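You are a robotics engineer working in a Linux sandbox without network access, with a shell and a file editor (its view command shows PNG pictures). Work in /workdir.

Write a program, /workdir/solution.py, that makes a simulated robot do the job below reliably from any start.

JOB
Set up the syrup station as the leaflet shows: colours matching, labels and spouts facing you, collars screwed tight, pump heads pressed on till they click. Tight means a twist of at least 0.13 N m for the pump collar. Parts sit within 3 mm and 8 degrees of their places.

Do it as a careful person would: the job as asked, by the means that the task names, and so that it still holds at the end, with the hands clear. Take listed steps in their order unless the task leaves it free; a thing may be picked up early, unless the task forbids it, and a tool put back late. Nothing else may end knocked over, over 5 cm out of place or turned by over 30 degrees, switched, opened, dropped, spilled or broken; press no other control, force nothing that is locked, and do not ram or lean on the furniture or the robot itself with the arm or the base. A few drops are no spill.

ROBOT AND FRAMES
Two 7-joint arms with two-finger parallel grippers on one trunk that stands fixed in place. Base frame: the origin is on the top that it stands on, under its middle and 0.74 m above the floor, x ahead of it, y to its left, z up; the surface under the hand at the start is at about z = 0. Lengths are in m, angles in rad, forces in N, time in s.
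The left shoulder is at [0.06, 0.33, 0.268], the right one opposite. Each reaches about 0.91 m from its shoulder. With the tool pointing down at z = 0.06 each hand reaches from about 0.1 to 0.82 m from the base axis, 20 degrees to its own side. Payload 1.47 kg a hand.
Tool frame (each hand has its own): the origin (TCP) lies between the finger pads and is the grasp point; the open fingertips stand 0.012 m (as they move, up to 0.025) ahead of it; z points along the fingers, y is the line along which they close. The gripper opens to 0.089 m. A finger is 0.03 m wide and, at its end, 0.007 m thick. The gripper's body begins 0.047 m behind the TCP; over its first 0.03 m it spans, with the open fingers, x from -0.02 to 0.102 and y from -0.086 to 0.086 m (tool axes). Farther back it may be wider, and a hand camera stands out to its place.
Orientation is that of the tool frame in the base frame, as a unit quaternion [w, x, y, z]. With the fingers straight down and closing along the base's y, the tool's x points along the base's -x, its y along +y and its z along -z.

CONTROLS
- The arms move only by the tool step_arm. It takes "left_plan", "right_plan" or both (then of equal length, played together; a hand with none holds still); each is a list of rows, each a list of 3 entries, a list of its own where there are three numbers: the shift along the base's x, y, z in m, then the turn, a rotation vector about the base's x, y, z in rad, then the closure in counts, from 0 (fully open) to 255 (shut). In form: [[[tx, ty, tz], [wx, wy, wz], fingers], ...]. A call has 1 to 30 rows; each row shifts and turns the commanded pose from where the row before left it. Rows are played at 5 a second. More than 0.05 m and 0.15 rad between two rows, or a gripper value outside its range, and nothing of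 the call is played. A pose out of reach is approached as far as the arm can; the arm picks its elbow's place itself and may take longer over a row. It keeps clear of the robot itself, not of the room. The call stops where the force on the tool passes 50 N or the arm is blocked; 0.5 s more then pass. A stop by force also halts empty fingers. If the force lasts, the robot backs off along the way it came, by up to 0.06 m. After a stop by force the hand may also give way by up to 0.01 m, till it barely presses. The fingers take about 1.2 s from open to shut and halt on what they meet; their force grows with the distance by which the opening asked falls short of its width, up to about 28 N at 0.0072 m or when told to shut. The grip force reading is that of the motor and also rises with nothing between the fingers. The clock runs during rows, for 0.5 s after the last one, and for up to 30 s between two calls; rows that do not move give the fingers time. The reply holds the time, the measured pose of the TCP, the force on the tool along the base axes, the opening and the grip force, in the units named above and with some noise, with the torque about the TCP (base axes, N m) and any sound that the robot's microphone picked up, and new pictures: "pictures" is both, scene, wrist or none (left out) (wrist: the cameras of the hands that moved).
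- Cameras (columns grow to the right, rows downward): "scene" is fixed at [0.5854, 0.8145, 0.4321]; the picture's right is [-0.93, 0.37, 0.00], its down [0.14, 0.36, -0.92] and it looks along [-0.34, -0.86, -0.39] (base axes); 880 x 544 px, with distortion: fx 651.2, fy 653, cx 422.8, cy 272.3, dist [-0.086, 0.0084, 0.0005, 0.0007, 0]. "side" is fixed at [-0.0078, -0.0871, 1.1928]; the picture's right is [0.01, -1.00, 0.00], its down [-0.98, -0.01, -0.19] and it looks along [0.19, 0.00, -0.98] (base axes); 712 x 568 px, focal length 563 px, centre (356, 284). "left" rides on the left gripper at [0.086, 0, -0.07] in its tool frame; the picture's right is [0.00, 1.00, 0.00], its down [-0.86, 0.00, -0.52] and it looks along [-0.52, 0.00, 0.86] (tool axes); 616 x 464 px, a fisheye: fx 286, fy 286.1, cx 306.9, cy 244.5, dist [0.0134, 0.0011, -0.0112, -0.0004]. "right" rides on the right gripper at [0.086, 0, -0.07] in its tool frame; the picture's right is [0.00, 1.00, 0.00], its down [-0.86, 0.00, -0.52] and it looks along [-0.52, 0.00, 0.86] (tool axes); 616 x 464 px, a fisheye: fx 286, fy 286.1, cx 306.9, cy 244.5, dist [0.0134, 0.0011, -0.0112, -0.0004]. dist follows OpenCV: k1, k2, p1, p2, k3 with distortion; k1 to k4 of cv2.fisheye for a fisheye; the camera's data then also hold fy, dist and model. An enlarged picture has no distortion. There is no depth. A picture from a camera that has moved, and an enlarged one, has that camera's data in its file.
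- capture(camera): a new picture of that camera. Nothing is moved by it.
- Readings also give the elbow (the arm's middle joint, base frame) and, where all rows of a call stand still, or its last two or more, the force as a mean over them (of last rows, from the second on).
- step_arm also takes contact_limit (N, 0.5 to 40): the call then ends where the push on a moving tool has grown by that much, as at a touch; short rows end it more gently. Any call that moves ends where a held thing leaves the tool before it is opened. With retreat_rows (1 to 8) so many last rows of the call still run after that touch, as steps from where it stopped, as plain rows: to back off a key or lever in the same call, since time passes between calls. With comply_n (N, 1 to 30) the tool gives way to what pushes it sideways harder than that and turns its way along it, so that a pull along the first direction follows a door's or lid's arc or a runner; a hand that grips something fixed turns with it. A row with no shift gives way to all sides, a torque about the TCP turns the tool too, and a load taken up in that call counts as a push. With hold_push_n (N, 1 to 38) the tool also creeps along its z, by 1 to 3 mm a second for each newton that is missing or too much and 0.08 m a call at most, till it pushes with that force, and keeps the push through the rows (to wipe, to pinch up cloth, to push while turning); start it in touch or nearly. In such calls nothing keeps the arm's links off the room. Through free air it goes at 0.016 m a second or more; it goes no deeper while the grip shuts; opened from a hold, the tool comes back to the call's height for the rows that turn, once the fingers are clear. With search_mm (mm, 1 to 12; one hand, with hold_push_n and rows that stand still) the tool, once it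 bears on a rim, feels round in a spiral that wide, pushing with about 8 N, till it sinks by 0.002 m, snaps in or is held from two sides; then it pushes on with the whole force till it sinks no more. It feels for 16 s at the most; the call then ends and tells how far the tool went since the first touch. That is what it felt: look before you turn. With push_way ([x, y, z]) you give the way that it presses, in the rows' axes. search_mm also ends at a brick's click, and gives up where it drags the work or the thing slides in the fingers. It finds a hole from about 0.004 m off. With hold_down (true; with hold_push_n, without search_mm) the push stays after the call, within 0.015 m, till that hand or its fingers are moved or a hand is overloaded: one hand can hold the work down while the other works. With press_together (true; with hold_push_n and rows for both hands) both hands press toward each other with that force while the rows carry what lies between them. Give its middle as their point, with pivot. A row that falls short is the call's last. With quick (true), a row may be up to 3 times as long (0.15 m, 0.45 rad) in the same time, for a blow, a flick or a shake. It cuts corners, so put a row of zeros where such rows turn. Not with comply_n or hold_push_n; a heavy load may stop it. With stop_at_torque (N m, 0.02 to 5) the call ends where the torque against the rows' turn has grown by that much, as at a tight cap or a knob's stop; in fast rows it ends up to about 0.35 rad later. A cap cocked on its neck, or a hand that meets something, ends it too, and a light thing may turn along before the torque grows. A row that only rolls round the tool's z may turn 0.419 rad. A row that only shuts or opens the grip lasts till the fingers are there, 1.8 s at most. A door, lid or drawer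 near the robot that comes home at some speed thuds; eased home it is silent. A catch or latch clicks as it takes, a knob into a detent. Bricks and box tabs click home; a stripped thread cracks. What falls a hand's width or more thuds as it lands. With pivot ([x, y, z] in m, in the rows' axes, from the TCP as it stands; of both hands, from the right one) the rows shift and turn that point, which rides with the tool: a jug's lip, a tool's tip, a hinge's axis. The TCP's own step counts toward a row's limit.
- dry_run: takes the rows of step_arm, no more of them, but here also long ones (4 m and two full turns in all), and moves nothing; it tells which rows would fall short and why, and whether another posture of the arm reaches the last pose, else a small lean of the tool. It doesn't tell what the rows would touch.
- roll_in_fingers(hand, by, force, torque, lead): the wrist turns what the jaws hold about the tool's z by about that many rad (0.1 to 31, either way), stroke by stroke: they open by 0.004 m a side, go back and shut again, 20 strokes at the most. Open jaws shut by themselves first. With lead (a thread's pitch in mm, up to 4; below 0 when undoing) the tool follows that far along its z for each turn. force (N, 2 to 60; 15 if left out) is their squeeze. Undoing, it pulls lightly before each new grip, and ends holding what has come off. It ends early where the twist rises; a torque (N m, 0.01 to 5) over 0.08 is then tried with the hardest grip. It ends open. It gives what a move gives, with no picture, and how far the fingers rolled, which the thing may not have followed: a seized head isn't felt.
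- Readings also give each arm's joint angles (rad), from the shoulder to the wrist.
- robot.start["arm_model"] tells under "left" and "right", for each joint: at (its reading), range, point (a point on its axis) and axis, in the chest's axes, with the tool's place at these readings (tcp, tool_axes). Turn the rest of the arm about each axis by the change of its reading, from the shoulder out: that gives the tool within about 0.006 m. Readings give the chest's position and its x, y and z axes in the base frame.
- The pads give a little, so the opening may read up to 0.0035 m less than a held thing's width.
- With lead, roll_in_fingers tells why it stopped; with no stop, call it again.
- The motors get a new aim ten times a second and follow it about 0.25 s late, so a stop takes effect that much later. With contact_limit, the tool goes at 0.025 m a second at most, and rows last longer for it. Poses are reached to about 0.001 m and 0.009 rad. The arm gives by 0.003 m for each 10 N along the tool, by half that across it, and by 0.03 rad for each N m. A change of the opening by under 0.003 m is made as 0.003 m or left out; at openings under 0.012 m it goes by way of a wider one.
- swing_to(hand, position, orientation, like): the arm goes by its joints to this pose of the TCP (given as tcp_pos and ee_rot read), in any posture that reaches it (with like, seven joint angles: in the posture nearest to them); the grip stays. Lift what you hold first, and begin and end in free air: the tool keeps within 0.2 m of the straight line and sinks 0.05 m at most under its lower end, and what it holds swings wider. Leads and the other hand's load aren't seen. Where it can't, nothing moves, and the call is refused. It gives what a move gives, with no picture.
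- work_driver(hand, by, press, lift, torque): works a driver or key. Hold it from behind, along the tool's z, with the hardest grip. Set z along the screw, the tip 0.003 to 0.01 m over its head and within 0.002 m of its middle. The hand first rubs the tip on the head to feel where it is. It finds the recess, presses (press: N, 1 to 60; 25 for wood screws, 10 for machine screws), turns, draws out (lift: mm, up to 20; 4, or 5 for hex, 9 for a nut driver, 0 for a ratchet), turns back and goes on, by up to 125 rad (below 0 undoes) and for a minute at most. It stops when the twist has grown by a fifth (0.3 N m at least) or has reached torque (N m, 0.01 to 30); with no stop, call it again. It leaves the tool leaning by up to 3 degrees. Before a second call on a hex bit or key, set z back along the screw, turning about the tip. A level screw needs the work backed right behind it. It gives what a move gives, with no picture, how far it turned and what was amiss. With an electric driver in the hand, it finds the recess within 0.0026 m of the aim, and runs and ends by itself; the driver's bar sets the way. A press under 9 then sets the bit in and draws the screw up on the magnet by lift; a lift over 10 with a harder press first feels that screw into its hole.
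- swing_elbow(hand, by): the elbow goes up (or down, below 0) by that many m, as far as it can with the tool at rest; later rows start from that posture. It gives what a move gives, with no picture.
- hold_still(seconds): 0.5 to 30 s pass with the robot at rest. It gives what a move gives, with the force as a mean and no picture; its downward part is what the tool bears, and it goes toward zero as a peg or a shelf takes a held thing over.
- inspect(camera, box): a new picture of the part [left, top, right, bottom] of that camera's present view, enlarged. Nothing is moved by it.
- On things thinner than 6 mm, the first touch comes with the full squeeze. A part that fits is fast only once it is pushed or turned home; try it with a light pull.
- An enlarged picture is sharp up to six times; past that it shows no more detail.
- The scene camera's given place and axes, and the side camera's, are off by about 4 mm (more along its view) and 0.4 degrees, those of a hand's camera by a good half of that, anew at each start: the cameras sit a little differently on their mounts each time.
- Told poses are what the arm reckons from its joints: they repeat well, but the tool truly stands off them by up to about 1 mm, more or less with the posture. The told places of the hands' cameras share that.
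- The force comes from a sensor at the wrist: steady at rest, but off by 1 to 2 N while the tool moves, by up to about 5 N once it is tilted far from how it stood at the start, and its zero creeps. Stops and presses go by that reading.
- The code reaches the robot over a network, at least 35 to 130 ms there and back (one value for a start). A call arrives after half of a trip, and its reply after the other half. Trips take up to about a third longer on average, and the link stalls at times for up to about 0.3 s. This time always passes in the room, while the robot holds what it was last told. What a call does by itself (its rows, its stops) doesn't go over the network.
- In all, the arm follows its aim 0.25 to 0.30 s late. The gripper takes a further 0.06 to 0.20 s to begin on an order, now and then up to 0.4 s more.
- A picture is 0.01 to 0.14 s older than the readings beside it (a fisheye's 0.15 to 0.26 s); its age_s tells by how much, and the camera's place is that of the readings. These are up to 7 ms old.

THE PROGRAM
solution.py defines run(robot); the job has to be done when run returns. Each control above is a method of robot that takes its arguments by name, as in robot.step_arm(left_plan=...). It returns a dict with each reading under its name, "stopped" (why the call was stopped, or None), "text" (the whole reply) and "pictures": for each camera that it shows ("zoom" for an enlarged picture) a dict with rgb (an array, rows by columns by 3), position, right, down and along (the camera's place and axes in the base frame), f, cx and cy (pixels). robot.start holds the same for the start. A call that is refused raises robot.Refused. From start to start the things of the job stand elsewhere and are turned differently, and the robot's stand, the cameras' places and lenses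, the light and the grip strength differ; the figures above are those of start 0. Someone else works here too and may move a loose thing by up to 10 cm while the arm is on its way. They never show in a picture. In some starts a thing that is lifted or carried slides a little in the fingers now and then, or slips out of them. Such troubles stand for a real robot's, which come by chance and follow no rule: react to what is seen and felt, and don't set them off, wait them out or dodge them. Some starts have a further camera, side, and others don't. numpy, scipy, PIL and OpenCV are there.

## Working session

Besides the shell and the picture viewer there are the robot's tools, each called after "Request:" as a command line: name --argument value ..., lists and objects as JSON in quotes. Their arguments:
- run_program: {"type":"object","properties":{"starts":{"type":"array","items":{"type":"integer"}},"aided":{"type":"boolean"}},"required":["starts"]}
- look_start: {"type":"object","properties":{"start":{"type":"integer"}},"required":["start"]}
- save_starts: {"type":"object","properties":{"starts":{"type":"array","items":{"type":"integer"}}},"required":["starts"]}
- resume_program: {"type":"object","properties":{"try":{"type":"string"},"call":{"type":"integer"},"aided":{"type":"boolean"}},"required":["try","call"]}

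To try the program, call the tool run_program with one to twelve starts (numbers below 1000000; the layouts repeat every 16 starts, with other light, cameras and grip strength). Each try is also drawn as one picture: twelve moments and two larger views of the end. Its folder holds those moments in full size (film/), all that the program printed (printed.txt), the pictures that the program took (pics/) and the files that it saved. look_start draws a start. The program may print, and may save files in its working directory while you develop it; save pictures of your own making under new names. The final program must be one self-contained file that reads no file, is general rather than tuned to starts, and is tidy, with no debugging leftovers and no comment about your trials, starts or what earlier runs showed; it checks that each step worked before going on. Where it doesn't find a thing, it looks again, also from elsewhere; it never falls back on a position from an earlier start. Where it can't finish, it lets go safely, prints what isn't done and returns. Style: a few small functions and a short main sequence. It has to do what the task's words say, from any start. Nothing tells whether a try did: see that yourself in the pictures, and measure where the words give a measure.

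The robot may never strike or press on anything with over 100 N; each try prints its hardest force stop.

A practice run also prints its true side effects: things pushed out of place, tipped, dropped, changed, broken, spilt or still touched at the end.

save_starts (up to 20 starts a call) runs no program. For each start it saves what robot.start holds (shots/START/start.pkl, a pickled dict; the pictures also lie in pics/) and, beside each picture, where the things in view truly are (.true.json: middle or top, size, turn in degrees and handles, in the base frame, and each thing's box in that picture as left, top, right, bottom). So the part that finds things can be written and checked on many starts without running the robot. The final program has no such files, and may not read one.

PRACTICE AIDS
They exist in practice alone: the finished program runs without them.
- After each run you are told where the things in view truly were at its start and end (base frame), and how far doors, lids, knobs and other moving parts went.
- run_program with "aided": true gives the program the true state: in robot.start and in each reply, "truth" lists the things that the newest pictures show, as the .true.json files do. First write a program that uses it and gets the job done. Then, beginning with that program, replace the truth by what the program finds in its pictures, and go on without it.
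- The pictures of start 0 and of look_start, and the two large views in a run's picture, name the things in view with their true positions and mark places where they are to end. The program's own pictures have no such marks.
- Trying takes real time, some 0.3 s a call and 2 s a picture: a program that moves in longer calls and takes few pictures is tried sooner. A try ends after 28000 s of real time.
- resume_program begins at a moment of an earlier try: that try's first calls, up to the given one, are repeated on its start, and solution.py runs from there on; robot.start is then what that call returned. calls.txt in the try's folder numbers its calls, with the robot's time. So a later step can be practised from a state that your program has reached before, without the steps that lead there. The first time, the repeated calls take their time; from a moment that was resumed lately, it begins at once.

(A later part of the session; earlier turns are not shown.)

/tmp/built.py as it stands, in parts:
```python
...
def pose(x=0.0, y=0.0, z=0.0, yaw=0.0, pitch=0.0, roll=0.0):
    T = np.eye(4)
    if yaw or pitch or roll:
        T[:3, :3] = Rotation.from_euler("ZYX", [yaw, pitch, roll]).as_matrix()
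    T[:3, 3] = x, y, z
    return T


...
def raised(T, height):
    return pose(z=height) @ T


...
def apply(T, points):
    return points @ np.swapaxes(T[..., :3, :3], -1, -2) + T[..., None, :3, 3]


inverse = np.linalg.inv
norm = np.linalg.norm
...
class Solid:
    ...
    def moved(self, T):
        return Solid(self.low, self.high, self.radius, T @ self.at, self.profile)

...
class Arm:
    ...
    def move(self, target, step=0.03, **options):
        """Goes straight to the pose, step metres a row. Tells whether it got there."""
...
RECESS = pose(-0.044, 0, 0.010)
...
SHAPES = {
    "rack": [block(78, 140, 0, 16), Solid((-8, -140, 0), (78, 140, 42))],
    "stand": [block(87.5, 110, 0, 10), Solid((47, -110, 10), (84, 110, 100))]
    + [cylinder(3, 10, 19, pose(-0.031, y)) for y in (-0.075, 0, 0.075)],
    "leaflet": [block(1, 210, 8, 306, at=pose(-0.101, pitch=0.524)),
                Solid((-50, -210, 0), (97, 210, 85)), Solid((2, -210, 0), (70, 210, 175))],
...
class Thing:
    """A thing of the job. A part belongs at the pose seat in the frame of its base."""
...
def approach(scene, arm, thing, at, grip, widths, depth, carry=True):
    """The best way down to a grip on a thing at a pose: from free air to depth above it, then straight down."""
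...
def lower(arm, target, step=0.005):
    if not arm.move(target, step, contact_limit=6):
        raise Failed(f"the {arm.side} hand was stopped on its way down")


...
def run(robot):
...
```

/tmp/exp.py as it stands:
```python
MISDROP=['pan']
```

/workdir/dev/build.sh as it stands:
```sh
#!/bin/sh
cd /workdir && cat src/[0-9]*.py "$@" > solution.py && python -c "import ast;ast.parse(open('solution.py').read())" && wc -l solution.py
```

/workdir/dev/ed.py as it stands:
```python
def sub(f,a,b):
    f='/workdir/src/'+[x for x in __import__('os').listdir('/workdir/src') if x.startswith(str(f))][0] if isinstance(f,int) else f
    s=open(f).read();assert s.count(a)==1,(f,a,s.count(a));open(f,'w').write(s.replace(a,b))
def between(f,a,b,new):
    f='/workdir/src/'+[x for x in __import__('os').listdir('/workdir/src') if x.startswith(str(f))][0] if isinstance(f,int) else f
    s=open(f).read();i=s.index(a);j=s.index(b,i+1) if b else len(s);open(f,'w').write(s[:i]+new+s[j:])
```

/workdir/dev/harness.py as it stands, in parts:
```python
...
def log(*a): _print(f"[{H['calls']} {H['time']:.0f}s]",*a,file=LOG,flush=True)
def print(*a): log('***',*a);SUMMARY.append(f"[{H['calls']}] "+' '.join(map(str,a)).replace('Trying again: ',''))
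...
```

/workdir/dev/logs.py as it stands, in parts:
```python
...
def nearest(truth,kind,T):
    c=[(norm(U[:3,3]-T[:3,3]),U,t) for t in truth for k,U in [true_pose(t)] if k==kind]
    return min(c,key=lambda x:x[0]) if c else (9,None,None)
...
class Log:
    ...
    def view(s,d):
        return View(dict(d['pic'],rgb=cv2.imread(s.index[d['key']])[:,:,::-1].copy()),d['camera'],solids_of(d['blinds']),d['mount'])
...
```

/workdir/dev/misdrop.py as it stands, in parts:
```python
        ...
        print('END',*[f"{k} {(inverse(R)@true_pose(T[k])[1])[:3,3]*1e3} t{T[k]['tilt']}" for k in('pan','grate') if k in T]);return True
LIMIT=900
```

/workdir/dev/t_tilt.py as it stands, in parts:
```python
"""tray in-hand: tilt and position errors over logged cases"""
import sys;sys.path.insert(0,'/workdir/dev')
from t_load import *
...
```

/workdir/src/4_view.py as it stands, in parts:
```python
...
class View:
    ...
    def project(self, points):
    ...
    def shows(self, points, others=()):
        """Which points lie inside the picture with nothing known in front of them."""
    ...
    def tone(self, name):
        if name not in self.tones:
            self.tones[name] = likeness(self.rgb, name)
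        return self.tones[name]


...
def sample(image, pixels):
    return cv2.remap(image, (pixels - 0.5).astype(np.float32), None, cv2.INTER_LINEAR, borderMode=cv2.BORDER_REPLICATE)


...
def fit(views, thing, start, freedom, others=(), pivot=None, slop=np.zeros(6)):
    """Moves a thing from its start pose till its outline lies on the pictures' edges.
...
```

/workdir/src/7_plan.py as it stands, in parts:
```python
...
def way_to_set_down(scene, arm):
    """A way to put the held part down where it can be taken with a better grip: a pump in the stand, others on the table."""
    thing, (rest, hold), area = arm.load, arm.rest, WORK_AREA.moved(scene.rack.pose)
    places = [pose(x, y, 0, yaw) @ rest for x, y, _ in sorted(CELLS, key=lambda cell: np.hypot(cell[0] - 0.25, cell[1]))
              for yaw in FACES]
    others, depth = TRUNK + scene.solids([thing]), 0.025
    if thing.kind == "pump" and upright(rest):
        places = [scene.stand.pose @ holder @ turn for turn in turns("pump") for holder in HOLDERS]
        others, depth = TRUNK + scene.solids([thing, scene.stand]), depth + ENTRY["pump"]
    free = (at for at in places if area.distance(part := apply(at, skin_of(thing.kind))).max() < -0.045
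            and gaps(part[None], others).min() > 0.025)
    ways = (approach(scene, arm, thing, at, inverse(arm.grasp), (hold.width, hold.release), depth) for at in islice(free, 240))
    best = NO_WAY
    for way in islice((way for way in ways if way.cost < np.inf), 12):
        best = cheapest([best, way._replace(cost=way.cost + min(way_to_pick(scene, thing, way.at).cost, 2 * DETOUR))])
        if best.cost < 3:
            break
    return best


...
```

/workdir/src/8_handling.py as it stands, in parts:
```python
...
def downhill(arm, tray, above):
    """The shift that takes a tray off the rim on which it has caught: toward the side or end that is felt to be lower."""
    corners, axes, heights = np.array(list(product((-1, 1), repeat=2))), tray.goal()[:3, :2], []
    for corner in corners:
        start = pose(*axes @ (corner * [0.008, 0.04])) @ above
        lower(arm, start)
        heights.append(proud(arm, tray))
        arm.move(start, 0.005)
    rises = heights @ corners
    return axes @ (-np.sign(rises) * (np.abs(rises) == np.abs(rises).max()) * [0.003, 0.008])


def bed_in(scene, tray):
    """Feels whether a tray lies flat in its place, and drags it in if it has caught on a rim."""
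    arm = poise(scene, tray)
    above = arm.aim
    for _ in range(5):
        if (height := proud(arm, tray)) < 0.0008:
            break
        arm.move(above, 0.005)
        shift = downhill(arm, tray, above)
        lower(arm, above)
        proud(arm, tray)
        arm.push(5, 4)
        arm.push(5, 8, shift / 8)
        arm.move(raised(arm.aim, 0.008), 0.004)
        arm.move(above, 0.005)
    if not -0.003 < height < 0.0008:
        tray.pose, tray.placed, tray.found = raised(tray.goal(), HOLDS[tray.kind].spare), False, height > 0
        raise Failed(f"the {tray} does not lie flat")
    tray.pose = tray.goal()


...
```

```bash
. /workdir/dev/env; cd /workdir; cat > /tmp/e.py <<'E'
import sys;sys.path.insert(0,'/workdir/dev')
from ed import *
sub(8,'''        lower(arm, start)
        heights''','''        arm.move(start, 0.005, contact_limit=6)
        heights''')
sub(8,'''        lower(arm, above)
        proud''','''        arm.move(above, 0.005, contact_limit=6)
        proud''')
sub(7,'''    ways = (approach(scene, arm, thing, at, inverse(arm.grasp), (hold.width, hold.release), depth) for at in islice(free, 240))
''','''    ways = (approach(scene, arm, thing, raised(at, 0.008), inverse(arm.grasp), (hold.width, hold.release), depth)._replace(at=at)
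            for at in islice(free, 240))  # the last of the way is gone by touch
''')
E
python /tmp/e.py; sed -i 's/^LIMIT=900/LIMIT=1000/' dev/misdrop.py; echo "MISDROP=['grate']" > /tmp/exp.py; dev/build.sh dev/harness.py dev/misdrop.py /tmp/exp.py
```

```text
1895 solution.py
```

Request:
run_program --starts '[75,8,66,63,5,6,24,11]' --aided true

```text
start 75: the program ran to its end; ended at 344 s after 212 calls; force stops 0; side effects: none; picture: runs/038_start75/film.png
truly, at the start (base frame, m): drip pan middle [0.094, 0.032, 0.008], turned -90.0 degrees; drip grate middle [0.258, 0.066, 0.01], turned -96.0 degrees; small grenadine bottle middle [0.017, -0.184, 0.061], turned -122.0 degrees; syrup pump middle [0.189, -0.476, 0.076], turned -101.0 degrees; small mint bottle middle [0.35, -0.03, 0.061], turned -64.0 degrees; syrup pump middle [0.175, -0.549, 0.076], turned -101.0 degrees; small lemon bottle middle [0.389, 0.182, 0.061], turned -53.0 degrees; syrup pump middle [0.16, -0.623, 0.076], turned -101.0 degrees; pump collar middle [-0.08, -0.054, 0.009], turned 160.0 degrees; pump head middle [0.348, -0.693, 0.014], turned 81.0 degrees; pump collar middle [0.338, -0.46, 0.009], turned -7.0 degrees; pump head middle [0.091, -0.466, 0.024], turned -7.0 degrees; pump collar middle [0.389, -0.573, 0.009], turned -87.0 degrees; pump head middle [0.346, -0.333, 0.014], turned 132.0 degrees; pump stand middle [0.11, -0.537, 0.05], turned -101.0 degrees; leaflet middle [0.502, -0.27, 0.133], turned -90.0 degrees
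truly, at the end (base frame, m): drip pan middle [0.168, -0.252, 0.018], turned -90.0 degrees; drip grate middle [0.168, -0.253, 0.024], turned 90.0 degrees; small grenadine bottle middle [0.017, -0.184, 0.061], turned -122.0 degrees; syrup pump middle [0.189, -0.476, 0.076], turned -101.0 degrees; small mint bottle middle [0.35, -0.03, 0.061], turned -64.0 degrees; syrup pump middle [0.175, -0.549, 0.076], turned -101.0 degrees; small lemon bottle middle [0.389, 0.182, 0.061], turned -53.0 degrees; syrup pump middle [0.16, -0.623, 0.076], turned -101.0 degrees; pump collar middle [-0.08, -0.054, 0.009], turned 160.0 degrees; pump head middle [0.348, -0.693, 0.014], turned 81.0 degrees; pump collar middle [0.338, -0.46, 0.009], turned -7.0 degrees; pump head middle [0.091, -0.466, 0.024], turned -7.0 degrees; pump collar middle [0.389, -0.573, 0.009], turned -87.0 degrees; pump head middle [0.346, -0.333, 0.014], turned 132.0 degrees; syrup rack middle [0.212, -0.25, 0.021], turned -90.0 degrees; leaflet middle [0.502, -0.27, 0.133], turned -90.0 degrees
[156] the grate has slid between the jaws | [212] END pan [ 0. -2.  0.] t0 grate [ 0. -3.  4.] t0

start 8: the program ran to its end; ended at 434 s after 252 calls; force stops 0; side effects: none; picture: runs/038_start8/film.png
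truly, at the start (base frame, m): drip pan middle [0.024, 0.545, 0.008], turned 113.0 degrees; drip grate middle [0.274, 0.477, 0.01], turned -17.0 degrees; small grenadine bottle middle [0.277, 0.604, 0.061], turned -174.0 degrees; syrup pump middle [0.223, 0.035, 0.076], turned -90.0 degrees; small mint bottle middle [0.348, 0.241, 0.061], turned 29.0 degrees; syrup pump middle [0.223, -0.04, 0.076], turned -90.0 degrees; small lemon bottle middle [0.373, 0.658, 0.061], turned 136.0 degrees; syrup pump middle [0.223, -0.115, 0.076], turned -90.0 degrees; pump collar middle [0.081, 0.237, 0.009], turned -141.0 degrees; pump head middle [0.34, 0.053, 0.014], turned -7.0 degrees; pump collar middle [-0.054, 0.077, 0.009], turned 34.0 degrees; pump head middle [0.047, -0.183, 0.014], turned 50.0 degrees; pump collar middle [0.28, 0.067, 0.009], turned -177.0 degrees; pump head middle [-0.005, 0.17, 0.014], turned -22.0 degrees; leaflet middle [0.512, 0.293, 0.133], turned -92.0 degrees; pump stand middle [0.158, -0.04, 0.05], turned -90.0 degrees
truly, at the end (base frame, m): drip pan middle [0.17, 0.252, 0.018], turned -90.0 degrees; drip grate middle [0.171, 0.253, 0.024], turned -90.0 degrees; small grenadine bottle middle [0.277, 0.604, 0.061], turned -174.0 degrees; syrup pump middle [0.223, 0.035, 0.076], turned -90.0 degrees; small mint bottle middle [0.348, 0.241, 0.061], turned 29.0 degrees; syrup pump middle [0.223, -0.04, 0.076], turned -90.0 degrees; small lemon bottle middle [0.373, 0.658, 0.061], turned 136.0 degrees; syrup pump middle [0.223, -0.115, 0.076], turned -90.0 degrees; pump collar middle [0.081, 0.237, 0.009], turned -141.0 degrees; pump head middle [0.34, 0.053, 0.014], turned -7.0 degrees; pump collar middle [-0.054, 0.077, 0.009], turned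 34.0 degrees; pump head middle [0.047, -0.183, 0.014], turned 50.0 degrees; pump collar middle [0.28, 0.067, 0.009], turned -177.0 degrees; pump head middle [-0.005, 0.17, 0.014], turned -22.0 degrees; syrup rack middle [0.212, 0.25, 0.021], turned -90.0 degrees; leaflet middle [0.512, 0.293, 0.133], turned -92.0 degrees
[190] there is no way to the grate | [252] END pan [2. 2. 0.] t0 grate [3. 3. 4.] t0

start 66: the program ran to its end; ended at 367 s after 226 calls; force stops 0; side effects: none; picture: runs/038_start66/film.png
truly, at the start (base frame, m): drip pan middle [0.226, 0.255, 0.008], turned -177.0 degrees; drip grate middle [0.186, 0.043, 0.01], turned -101.0 degrees; small grenadine bottle middle [0.355, 0.112, 0.061], turned -78.0 degrees; syrup pump middle [0.223, -0.459, 0.076], turned -87.0 degrees; small mint bottle middle [0.052, -0.183, 0.061], turned 174.0 degrees; syrup pump middle [0.226, -0.534, 0.076], turned -87.0 degrees; small lemon bottle middle [0.482, 0.066, 0.061], turned -15.0 degrees; syrup pump middle [0.23, -0.609, 0.076], turned -87.0 degrees; pump collar middle [0.142, -0.282, 0.009], turned -95.0 degrees; pump head middle [0.301, -0.614, 0.014], turned 9.0 degrees; pump collar middle [0.436, -0.443, 0.009], turned -11.0 degrees; pump head middle [0.089, -0.493, 0.024], turned 8.0 degrees; pump collar middle [0.19, -0.13, 0.009], turned 55.0 degrees; pump head middle [0.332, -0.463, 0.014], turned -170.0 degrees; leaflet middle [0.593, -0.209, 0.133], turned -92.0 degrees; pump stand middle [0.161, -0.537, 0.05], turned -87.0 degrees
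truly, at the end (base frame, m): drip pan middle [0.269, -0.253, 0.018], turned -90.0 degrees; drip grate middle [0.27, -0.254, 0.024], turned -90.0 degrees; small grenadine bottle middle [0.355, 0.112, 0.061], turned -78.0 degrees; syrup pump middle [0.223, -0.459, 0.076], turned -87.0 degrees; small mint bottle middle [0.052, -0.183, 0.061], turned 174.0 degrees; syrup pump middle [0.226, -0.534, 0.076], turned -87.0 degrees; small lemon bottle middle [0.482, 0.066, 0.061], turned -15.0 degrees; syrup pump middle [0.23, -0.609, 0.076], turned -87.0 degrees; pump collar middle [0.142, -0.282, 0.009], turned -95.0 degrees; pump head middle [0.301, -0.614, 0.014], turned 9.0 degrees; pump collar middle [0.436, -0.443, 0.009], turned -11.0 degrees; pump head middle [0.089, -0.493, 0.024], turned 8.0 degrees; pump collar middle [0.19, -0.13, 0.009], turned 55.0 degrees; pump head middle [0.332, -0.463, 0.014], turned -170.0 degrees; syrup rack middle [0.312, -0.252, 0.021], turned -90.0 degrees; leaflet middle [0.593, -0.209, 0.133], turned -92.0 degrees
[93] the pan has slid between the jaws | [226] END pan [ 1. -1.  0.] t0 grate [ 2. -2.  4.] t0

start 63: the program ran to its end; ended at 509 s after 285 calls; force stops 0; side effects: none; picture: runs/038_start63/film.png
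truly, at the start (base frame, m): drip pan middle [0.198, 0.482, 0.008], turned -90.0 degrees; drip grate middle [0.278, 0.477, 0.01], turned -86.0 degrees; small grenadine bottle middle [0.471, 0.295, 0.061], turned -8.0 degrees; syrup pump middle [0.323, -0.065, 0.076], turned -90.0 degrees; small mint bottle middle [0.093, 0.189, 0.061], turned -69.0 degrees; syrup pump middle [0.323, -0.14, 0.076], turned -90.0 degrees; small lemon bottle middle [0.379, 0.444, 0.061], turned -158.0 degrees; syrup pump middle [0.323, -0.215, 0.076], turned -90.0 degrees; pump collar middle [0.169, 0.135, 0.009], turned 157.0 degrees; pump head middle [0.32, -0.345, 0.014], turned -24.0 degrees; pump collar middle [0.089, 0.45, 0.009], turned -93.0 degrees; pump head middle [0.104, -0.185, 0.014], turned 51.0 degrees; pump collar middle [0.46, -0.093, 0.009], turned -137.0 degrees; pump head middle [0.226, -0.218, 0.024], turned -87.0 degrees; pump stand middle [0.258, -0.14, 0.05], turned -90.0 degrees; leaflet middle [0.634, 0.208, 0.133], turned -89.0 degrees
truly, at the end (base frame, m): drip pan middle [0.27, 0.15, 0.018], turned -90.0 degrees; drip grate middle [0.262, 0.149, 0.025], turned 90.0 degrees; small grenadine bottle middle [0.471, 0.295, 0.061], turned -8.0 degrees; syrup pump middle [0.323, -0.065, 0.076], turned -90.0 degrees; small mint bottle middle [0.093, 0.189, 0.061], turned -69.0 degrees; syrup pump middle [0.323, -0.14, 0.076], turned -90.0 degrees; small lemon bottle middle [0.379, 0.444, 0.061], turned -158.0 degrees; syrup pump middle [0.323, -0.215, 0.076], turned -90.0 degrees; pump collar middle [0.169, 0.135, 0.009], turned 157.0 degrees; pump head middle [0.32, -0.345, 0.014], turned -24.0 degrees; pump collar middle [0.089, 0.45, 0.009], turned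 -93.0 degrees; pump head middle [0.104, -0.185, 0.014], turned 51.0 degrees; pump collar middle [0.46, -0.093, 0.009], turned -137.0 degrees; pump head middle [0.226, -0.218, 0.024], turned -87.0 degrees; syrup rack middle [0.312, 0.15, 0.021], turned -90.0 degrees; pump stand middle [0.258, -0.14, 0.05], turned -90.0 degrees
[285] END pan [2. 0. 0.] t0 grate [-6. -1.  4.] t3

start 5: the program ran to its end; ended at 368 s after 217 calls; force stops 0; side effects: none; picture: runs/038_start5/film.png
truly, at the start (base frame, m): drip pan middle [0.426, 0.574, 0.008], turned 42.0 degrees; drip grate middle [0.752, 0.375, 0.01], turned -137.0 degrees; small grenadine bottle middle [0.538, 0.347, 0.061], turned -157.0 degrees; syrup pump middle [0.269, -0.108, 0.076], turned -150.0 degrees; small mint bottle middle [0.342, 0.312, 0.061], turned -37.0 degrees; syrup pump middle [0.204, -0.146, 0.076], turned -150.0 degrees; small lemon bottle middle [0.556, 0.47, 0.061], turned 97.0 degrees; syrup pump middle [0.139, -0.183, 0.076], turned -150.0 degrees; pump collar middle [0.605, 0.232, 0.009], turned -45.0 degrees; pump head middle [0.204, -0.05, 0.024], turned -133.0 degrees; pump collar middle [0.235, 0.362, 0.009], turned -71.0 degrees; pump head middle [-0.048, 0.113, 0.014], turned -86.0 degrees; pump collar middle [0.1, 0.226, 0.009], turned 17.0 degrees; pump head middle [0.564, 0.146, 0.014], turned -52.0 degrees; leaflet middle [0.572, -0.066, 0.133], turned -142.0 degrees; syrup rack middle [0.397, 0.168, 0.021], turned -135.0 degrees
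truly, at the end (base frame, m): drip pan middle [0.367, 0.201, 0.018], turned -135.0 degrees; drip grate middle [0.368, 0.202, 0.024], turned -135.0 degrees; small grenadine bottle middle [0.538, 0.347, 0.061], turned -157.0 degrees; syrup pump middle [0.269, -0.108, 0.076], turned -150.0 degrees; small mint bottle middle [0.342, 0.312, 0.061], turned -37.0 degrees; syrup pump middle [0.204, -0.146, 0.076], turned -150.0 degrees; small lemon bottle middle [0.556, 0.47, 0.061], turned 97.0 degrees; syrup pump middle [0.139, -0.183, 0.076], turned -150.0 degrees; pump collar middle [0.605, 0.232, 0.009], turned -45.0 degrees; pump head middle [0.204, -0.05, 0.024], turned -133.0 degrees; pump collar middle [0.235, 0.362, 0.009], turned -71.0 degrees; pump head middle [-0.048, 0.113, 0.014], turned -86.0 degrees; pump collar middle [0.1, 0.226, 0.009], turned 17.0 degrees; pump head middle [0.564, 0.146, 0.014], turned -52.0 degrees; syrup rack middle [0.397, 0.169, 0.021], turned -135.0 degrees; leaflet middle [0.572, -0.066, 0.133], turned -142.0 degrees
[217] END pan [0.2 1.4 0. ] t0 grate [0.2 2.8 4. ] t0

start 6: the program ran to its end; ended at 315 s after 208 calls; force stops 0; side effects: none; picture: runs/038_start6/film.png
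truly, at the start (base frame, m): drip pan middle [0.099, 0.547, 0.008], turned -163.0 degrees; drip grate middle [0.281, 0.561, 0.01], turned -87.0 degrees; small grenadine bottle middle [0.41, 0.466, 0.061], turned 68.0 degrees; syrup pump middle [0.323, 0.024, 0.076], turned -90.0 degrees; small mint bottle middle [0.298, 0.764, 0.061], turned 75.0 degrees; syrup pump middle [0.324, -0.051, 0.076], turned -90.0 degrees; small lemon bottle middle [0.399, 0.681, 0.061], turned -85.0 degrees; syrup pump middle [0.324, -0.126, 0.076], turned -90.0 degrees; pump collar middle [0.152, 0.201, 0.009], turned -126.0 degrees; pump head middle [0.185, -0.213, 0.014], turned -72.0 degrees; pump collar middle [0.17, 0.377, 0.009], turned -66.0 degrees; pump head middle [0.063, 0.091, 0.014], turned -177.0 degrees; pump collar middle [0.386, -0.026, 0.009], turned -120.0 degrees; pump head middle [0.143, 0.097, 0.014], turned 138.0 degrees; leaflet middle [0.585, 0.138, 0.133], turned -79.0 degrees; pump stand middle [0.258, -0.051, 0.05], turned -90.0 degrees
truly, at the end (base frame, m): drip pan middle [0.27, 0.251, 0.018], turned 90.0 degrees; drip grate middle [0.259, 0.252, 0.025], turned -88.0 degrees; small grenadine bottle middle [0.41, 0.466, 0.061], turned 68.0 degrees; syrup pump middle [0.323, 0.024, 0.076], turned -90.0 degrees; small mint bottle middle [0.298, 0.764, 0.061], turned 75.0 degrees; syrup pump middle [0.324, -0.051, 0.076], turned -90.0 degrees; small lemon bottle middle [0.399, 0.681, 0.061], turned -85.0 degrees; syrup pump middle [0.324, -0.126, 0.076], turned -90.0 degrees; pump collar middle [0.152, 0.201, 0.009], turned -126.0 degrees; pump head middle [0.185, -0.213, 0.014], turned -72.0 degrees; pump collar middle [0.17, 0.377, 0.009], turned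 -66.0 degrees; pump head middle [0.063, 0.091, 0.014], turned -177.0 degrees; pump collar middle [0.386, -0.026, 0.009], turned -120.0 degrees; pump head middle [0.143, 0.097, 0.014], turned 138.0 degrees; syrup rack middle [0.312, 0.251, 0.021], turned -90.0 degrees; leaflet middle [0.585, 0.138, 0.133], turned -79.0 degrees
[208] END pan [2. 0. 0.] t0 grate [-9.  1.  4.] t3

start 24: the program ran to its end; ended at 301 s after 246 calls; force stops 0; side effects: none; picture: runs/038_start24/film.png
truly, at the start (base frame, m): drip pan middle [0.024, 0.545, 0.008], turned 113.0 degrees; drip grate middle [0.274, 0.477, 0.01], turned -17.0 degrees; small grenadine bottle middle [0.277, 0.604, 0.061], turned -174.0 degrees; syrup pump middle [0.223, 0.035, 0.076], turned -90.0 degrees; small mint bottle middle [0.348, 0.241, 0.061], turned 29.0 degrees; syrup pump middle [0.223, -0.04, 0.076], turned -90.0 degrees; small lemon bottle middle [0.373, 0.658, 0.061], turned 136.0 degrees; syrup pump middle [0.223, -0.115, 0.076], turned -90.0 degrees; pump collar middle [0.081, 0.237, 0.009], turned -141.0 degrees; pump head middle [0.34, 0.053, 0.014], turned -7.0 degrees; pump collar middle [-0.054, 0.077, 0.009], turned 34.0 degrees; pump head middle [0.047, -0.183, 0.014], turned 50.0 degrees; pump collar middle [0.28, 0.067, 0.009], turned -177.0 degrees; pump head middle [-0.006, 0.17, 0.014], turned -22.0 degrees; leaflet middle [0.512, 0.293, 0.133], turned -92.0 degrees; pump stand middle [0.158, -0.04, 0.05], turned -90.0 degrees
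truly, at the end (base frame, m): drip pan middle [0.169, 0.251, 0.018], turned -90.0 degrees; drip grate middle [0.274, 0.477, 0.01], turned -17.0 degrees; small grenadine bottle middle [0.277, 0.604, 0.061], turned -174.0 degrees; syrup pump middle [0.223, 0.035, 0.076], turned -90.0 degrees; small mint bottle middle [0.348, 0.241, 0.061], turned 29.0 degrees; syrup pump middle [0.223, -0.04, 0.076], turned -90.0 degrees; small lemon bottle middle [0.373, 0.658, 0.061], turned 136.0 degrees; syrup pump middle [0.223, -0.115, 0.076], turned -90.0 degrees; pump collar middle [0.081, 0.237, 0.009], turned -141.0 degrees; pump head middle [0.34, 0.053, 0.014], turned -7.0 degrees; pump collar middle [-0.054, 0.077, 0.009], turned 34.0 degrees; pump head middle [0.047, -0.183, 0.014], turned 50.0 degrees; pump collar middle [0.28, 0.067, 0.009], turned -177.0 degrees; pump head middle [-0.006, 0.17, 0.014], turned -22.0 degrees
[242] there is no room to handle the pan | [242] Stopped: the pan won't go into its place | [246] Not done: pan, grate, red bottle, green bottle, yellow bottle, pump, pump, pump, collar, collar, collar, red head, green head, yellow head

start 11: the program ran to its end; ended at 384 s after 237 calls; force stops 0; side effects: none; picture: runs/038_start11/film.png
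truly, at the start (base frame, m): drip pan middle [0.094, 0.032, 0.008], turned -90.0 degrees; drip grate middle [0.258, 0.066, 0.01], turned -96.0 degrees; small grenadine bottle middle [0.017, -0.184, 0.061], turned -122.0 degrees; syrup pump middle [0.189, -0.476, 0.076], turned -101.0 degrees; small mint bottle middle [0.35, -0.03, 0.061], turned -64.0 degrees; syrup pump middle [0.175, -0.549, 0.076], turned -101.0 degrees; small lemon bottle middle [0.389, 0.182, 0.061], turned -53.0 degrees; syrup pump middle [0.16, -0.623, 0.076], turned -101.0 degrees; pump collar middle [-0.08, -0.054, 0.009], turned 160.0 degrees; pump head middle [0.349, -0.693, 0.014], turned 81.0 degrees; pump collar middle [0.338, -0.46, 0.009], turned -7.0 degrees; pump head middle [0.091, -0.466, 0.024], turned -7.0 degrees; pump collar middle [0.389, -0.573, 0.009], turned -87.0 degrees; pump head middle [0.346, -0.332, 0.014], turned 132.0 degrees; leaflet middle [0.502, -0.269, 0.133], turned -90.0 degrees; pump stand middle [0.111, -0.537, 0.05], turned -101.0 degrees
truly, at the end (base frame, m): drip pan middle [0.17, -0.252, 0.018], turned -90.0 degrees; drip grate middle [0.162, -0.252, 0.025], turned 90.0 degrees; small grenadine bottle middle [0.017, -0.184, 0.061], turned -122.0 degrees; syrup pump middle [0.189, -0.476, 0.076], turned -101.0 degrees; small mint bottle middle [0.35, -0.03, 0.061], turned -64.0 degrees; syrup pump middle [0.175, -0.549, 0.076], turned -101.0 degrees; small lemon bottle middle [0.389, 0.182, 0.061], turned -53.0 degrees; syrup pump middle [0.16, -0.623, 0.076], turned -101.0 degrees; pump collar middle [-0.08, -0.054, 0.009], turned 160.0 degrees; pump head middle [0.349, -0.693, 0.014], turned 81.0 degrees; pump collar middle [0.338, -0.46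, 0.009], turned -7.0 degrees; pump head middle [0.091, -0.466, 0.024], turned -7.0 degrees; pump collar middle [0.389, -0.573, 0.009], turned -87.0 degrees; pump head middle [0.346, -0.332, 0.014], turned 132.0 degrees; syrup rack middle [0.212, -0.25, 0.021], turned -90.0 degrees; leaflet middle [0.502, -0.269, 0.133], turned -90.0 degrees
[237] END pan [ 2. -2.  0.] t0 grate [-6. -2.  4.] t3
```

```bash
. /workdir/dev/env; cd /workdir; for r in runs/038_*; do echo -n "$(basename $r | cut -c10-): "; grep "proud ->\|MISDROP\|ERROR\|downhill\|slide_in" $r/log.txt | head -36 | sed -e 's/^[^]]*] //' -e 's/ force.*//' -e 's/ cpu.*//' -e 's/proud -> p\?g\?[a-z]* //' -e 's/slide_in -> tool-target/SL/' -e 's/downhill ->/DH/' -e 's/  */ /g' | tr '\n' ' '; echo; done; dev/lg 038_start24 95 140 170 | grep -v "choose_view\|SWING\|====" | head -20; dev/lg 038_start8 180 200 200 | grep -v "choose_view\|SWING" | head
```

```text
11: SL [-0.6 -2.9 3.1] -0.3 MISDROP grate (-0.004, 0) 11.7 11.6 11.6 4.8 8.6 DH [3. 0. 0.] 7.1 7.1 6.3 9.2 4.9 8.7 DH [ 0. -8. 0.] 0.8 0.6 
24: SL [0. 3.6 4.3] 
5: SL [2.1 2.5 1.5] -0.5 MISDROP grate (0, -0.012) 5.8 8.1 3.5 8.1 3.4 DH [0. 8. 0.] 5.8 6.3 8.4 4.1 8.3 3.9 DH [0. 8. 0.] 6.1 -0.6 
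6: SL [0.1 5.8 5.3] -1.4 MISDROP grate (-0.004, 0) -0.2 
63: SL [-0.3 -1.7 3.3] -0.8 MISDROP grate (-0.004, 0) 11.1 11.2 11.1 8.2 12.8 DH [-0. -8. 0.] 12.6 5.5 8.0 8.1 3.3 3.0 DH [3. 0. 0.] 5.5 5.5 7.9 8.1 3.2 3.1 DH [3. 0. 0.] 5.4 5.2 7.9 7.7 3.2 2.5 DH [3. 0. 0.] 0.1 -0.1 
66: SL [-0.5 -5.9 3.7] -1.1 MISDROP grate (0, 0.012) 5.2 3.0 7.6 2.7 7.5 DH [ 0. -8. 0.] 5.3 5.6 3.4 7.4 3.4 7.8 DH [ 0. -8. 0.] 5.7 -1.0 
75: SL [-1.6 -4.1 3.7] -0.8 MISDROP grate (-0.004, 0) 5.8 -0.9 -0.8 -0.8 -0.8 DH [-3. -8. 0.] -0.9 -1.1 
8: SL [0.6 5.5 5.1] -0.3 MISDROP grate (0, -0.012) 6.0 8.2 5.1 8.1 3.7 DH [0. 8. 0.] 5.8 6.2 8.3 4.8 8.3 4.2 DH [0. 8. 0.] 6.2 -0.5 
[99 135s] scan locate l green head ok 0.91 at [ 30.3 -169.2 0. ] moved [-0.8 0.1 0. ] err [ 0.5 -0.6 0. ] -0.6deg 
[104 145s] look_for locate l green bottle NO 0.53 at [347.9 242.9 0. ] moved [-0.2 -0.8 0. ] err [-0.1 1.9 0. ] 5.1deg 
[116 166s] look_for locate l green bottle ok 0.72 at [346.7 242.3 0. ] moved [0.4 0.1 0. ] err [-1.3 1.3 0. ] -3.4deg 
[117 166s] go_over pan l c5.1 pitch14 sw0.0 sh0 at [ 14.9 626.8 33.4]
[128 188s] reach locate l pan ok 0.78 at [ 24.7 545.3 0. ] moved [0.6 0.9 0. ] err [0.7 0.3 0. ] 0.6deg 
[132 193s] grip -> width 2.7
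[134 196s] go_over pan l c1.2 pitch14 sw0.0 sh0 at [143.9 171.1 48.9]
[180 285s] MISDROP grate (0, -0.012)
[185 294s] ==== advance grate 6 cpu 46 rss 210
[185 294s] go_over grate r c2.4 pitch0 sw-1.0 sh5 at [168.5 251.9 75. ]
[190 303s] *** Trying again: there is no way to the grate
[190 303s] ==== advance grate 6 cpu 49 rss 210
[190 303s] go_over grate r c3.9 pitch0 sw-1.0 sh5 at [168.5 251.9 75. ]
```

```bash
. /workdir/dev/env; cd /workdir; cat > dev/t_aside.py <<'E'
"""crosswise offset of the placed grate, by picture"""
import sys;sys.path.insert(0,'/workdir/dev')
from logs import *
BAND=np.array([[(x,y,.02) for y in np.linspace(-.11,.11,111)] for x in np.arange(-.04,.0401,.001)])
def by_fit(v,goal,R):
    rs=[fit([v],Thing('grate'),goal@pose(x),np.array([.002,.004,0,0,0,.01]),R)[:2] for x in(0,-.007,.007)]
    P,s=max(rs,key=lambda r:r[1]);return (inverse(goal)@P)[0,3]*1e3,s
def by_band(v,goal,R):
    P=apply(goal,BAND);seen=v.shows(P,R);cols=seen[10:-10].all(0)
    if cols.sum()<8: return np.nan
    d=sample(v.tone('dark'),v.project(P))[:,cols];prof=np.percentile(d,25,axis=1) if 0 else d.mean(1)
    sc=[prof[k-22:k-18].mean()+prof[k+19:k+23].mean()-prof[k-27:k-23].mean()-prof[k+24:k+28].mean() for k in range(28,53)]
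    return int(np.argmax(sc))-12
for L in (Log(r.split('/')[-2]) for p in sys.argv[1:] for r in sorted(glob.glob(f'/workdir/runs/{p}*/log.pkl'))):
    out=[]
    for e in L.events:
        T={t['kind']:t for t in e['state']['things']}
        if not T['grate']['placed'] or e['who'] not in('reach','go_over','STOP') or any(t['placed'] for t in e['state']['things'] if t['kind']=='bottle'): continue
        goal=T['rack']['pose']@RECESS@pose(z=.004);d,U,t=nearest(e['truth'],'grate',goal);_,RU,_=nearest(e['truth'],'rack',goal)
        a=e['state']['arms'][e['state']['active']]
        if d>.03 or norm((a['tool']-goal)[:2,3])>.06 or t['tilt']>5 or RU is None or a['load'] is not None: continue
        try: v=L.view(e['view'])
        except KeyError: continue
        R=[s.moved(T['rack']['pose']) for s in SHAPES['rack'][1:]];x,s=by_fit(v,goal,R)
        out.append(f"{e['who'][0]} T{(inverse(RU@RECESS)@U)[0,3]*1e3:.0f} f{x:.0f}/{s:.2f} b{by_band(v,goal,R)}")
    if out: print(L.run[:3],L.run[9:],' | '.join(out[:4]))
E
timeout 500 python dev/t_aside.py 038 037 036 034
```

```text
038 11 g T-3 f-9/0.47 b-4 | r T-3 f3/0.56 b-2 | S T-6 f7/0.58 b-3
038 5 g T0 f-1/0.45 b3 | r T0 f3/0.63 b1 | S T0 f-1/0.76 b-1
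038 6 g T-9 f-1/0.68 b-9 | r T-9 f-11/0.82 b-9 | S T-9 f-9/0.63 b-8
038 63 g T-5 f-5/0.49 b-1 | r T-5 f-7/0.58 b-1 | S T-6 f-1/0.66 b-7
038 66 g T2 f-1/0.37 b2 | r T2 f3/0.51 b11 | S T2 f0/0.53 b2
038 75 S T0 f1/0.66 b2
038 8 g T2 f4/0.61 b12 | r T2 f-2/0.58 b12 | S T3 f3/0.59 b8
037 0 g T-1 f-1/0.75 b-1 | r T-1 f-3/0.70 b2 | S T-1 f-1/0.75 b-1
037 45 g T-1 f-1/0.67 b0 | r T-1 f2/0.51 b-1 | S T-1 f-1/0.47 b0
037 5 g T-1 f-1/0.59 b0 | r T-1 f3/0.50 b0 | S T0 f-1/0.60 b-1
037 51 g T-1 f0/0.76 b1 | r T-1 f1/0.46 b1 | S T0 f-1/0.79 b0
037 6 g T-1 f-2/0.78 b-2 | r T-1 f1/0.43 b-2 | S T0 f-1/0.80 b0
037 63 g T-1 f-0/0.65 b1 | r T-1 f1/0.63 b1 | S T-1 f-1/0.65 b-1
037 66 g T0 f-5/0.68 b0 | r T0 f-1/0.40 b0 | S T0 f-1/0.70 b0
037 71 g T-1 f-0/0.78 b-1 | r T-1 f-1/0.64 b-1 | S T-1 f-1/0.75 b-1
036 66 g T-1 f0/0.67 b0 | r T-1 f-2/0.41 b2 | g T3 f5/0.64 b1 | r T3 f5/0.51 b0
036 67 g T1 f1/0.79 b2 | r T1 f-0/0.78 b2
036 69 g T0 f1/0.77 b1 | r T0 f-1/0.42 b1
036 71 g T0 f2/0.67 b2 | r T0 f-0/0.76 b2
036 72 g T0 f1/0.83 b1 | r T0 f-3/0.62 b1
036 74 g T1 f2/0.78 b3 | r T1 f0/0.76 b2
036 79 g T0 f0/0.76 b0 | r T0 f-1/0.75 b1
034 49 g T-1 f1/0.69 b1 | r T-1 f3/0.42 b2
034 50 g T0 f1/0.76 b1 | r T0 f-1/0.67 b2
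034 51 g T1 f3/0.59 b4 | r T1 f0/0.60 b2
034 53 g T0 f-0/0.51 b1 | r T0 f0/0.37 b1
034 54 g T-1 f1/0.73 b1 | r T-1 f-2/0.71 b2
034 58 g T1 f-0/0.70 b5 | r T1 f-1/0.76 b0
034 61 g T1 f1/0.66 b4 | r T1 f0/0.68 b11
034 63 g T0 f0/0.55 b2 | r T0 f-1/0.58 b0 | g T-1 f1/0.56 b0 | r T-1 f-4/0.65 b-3
```

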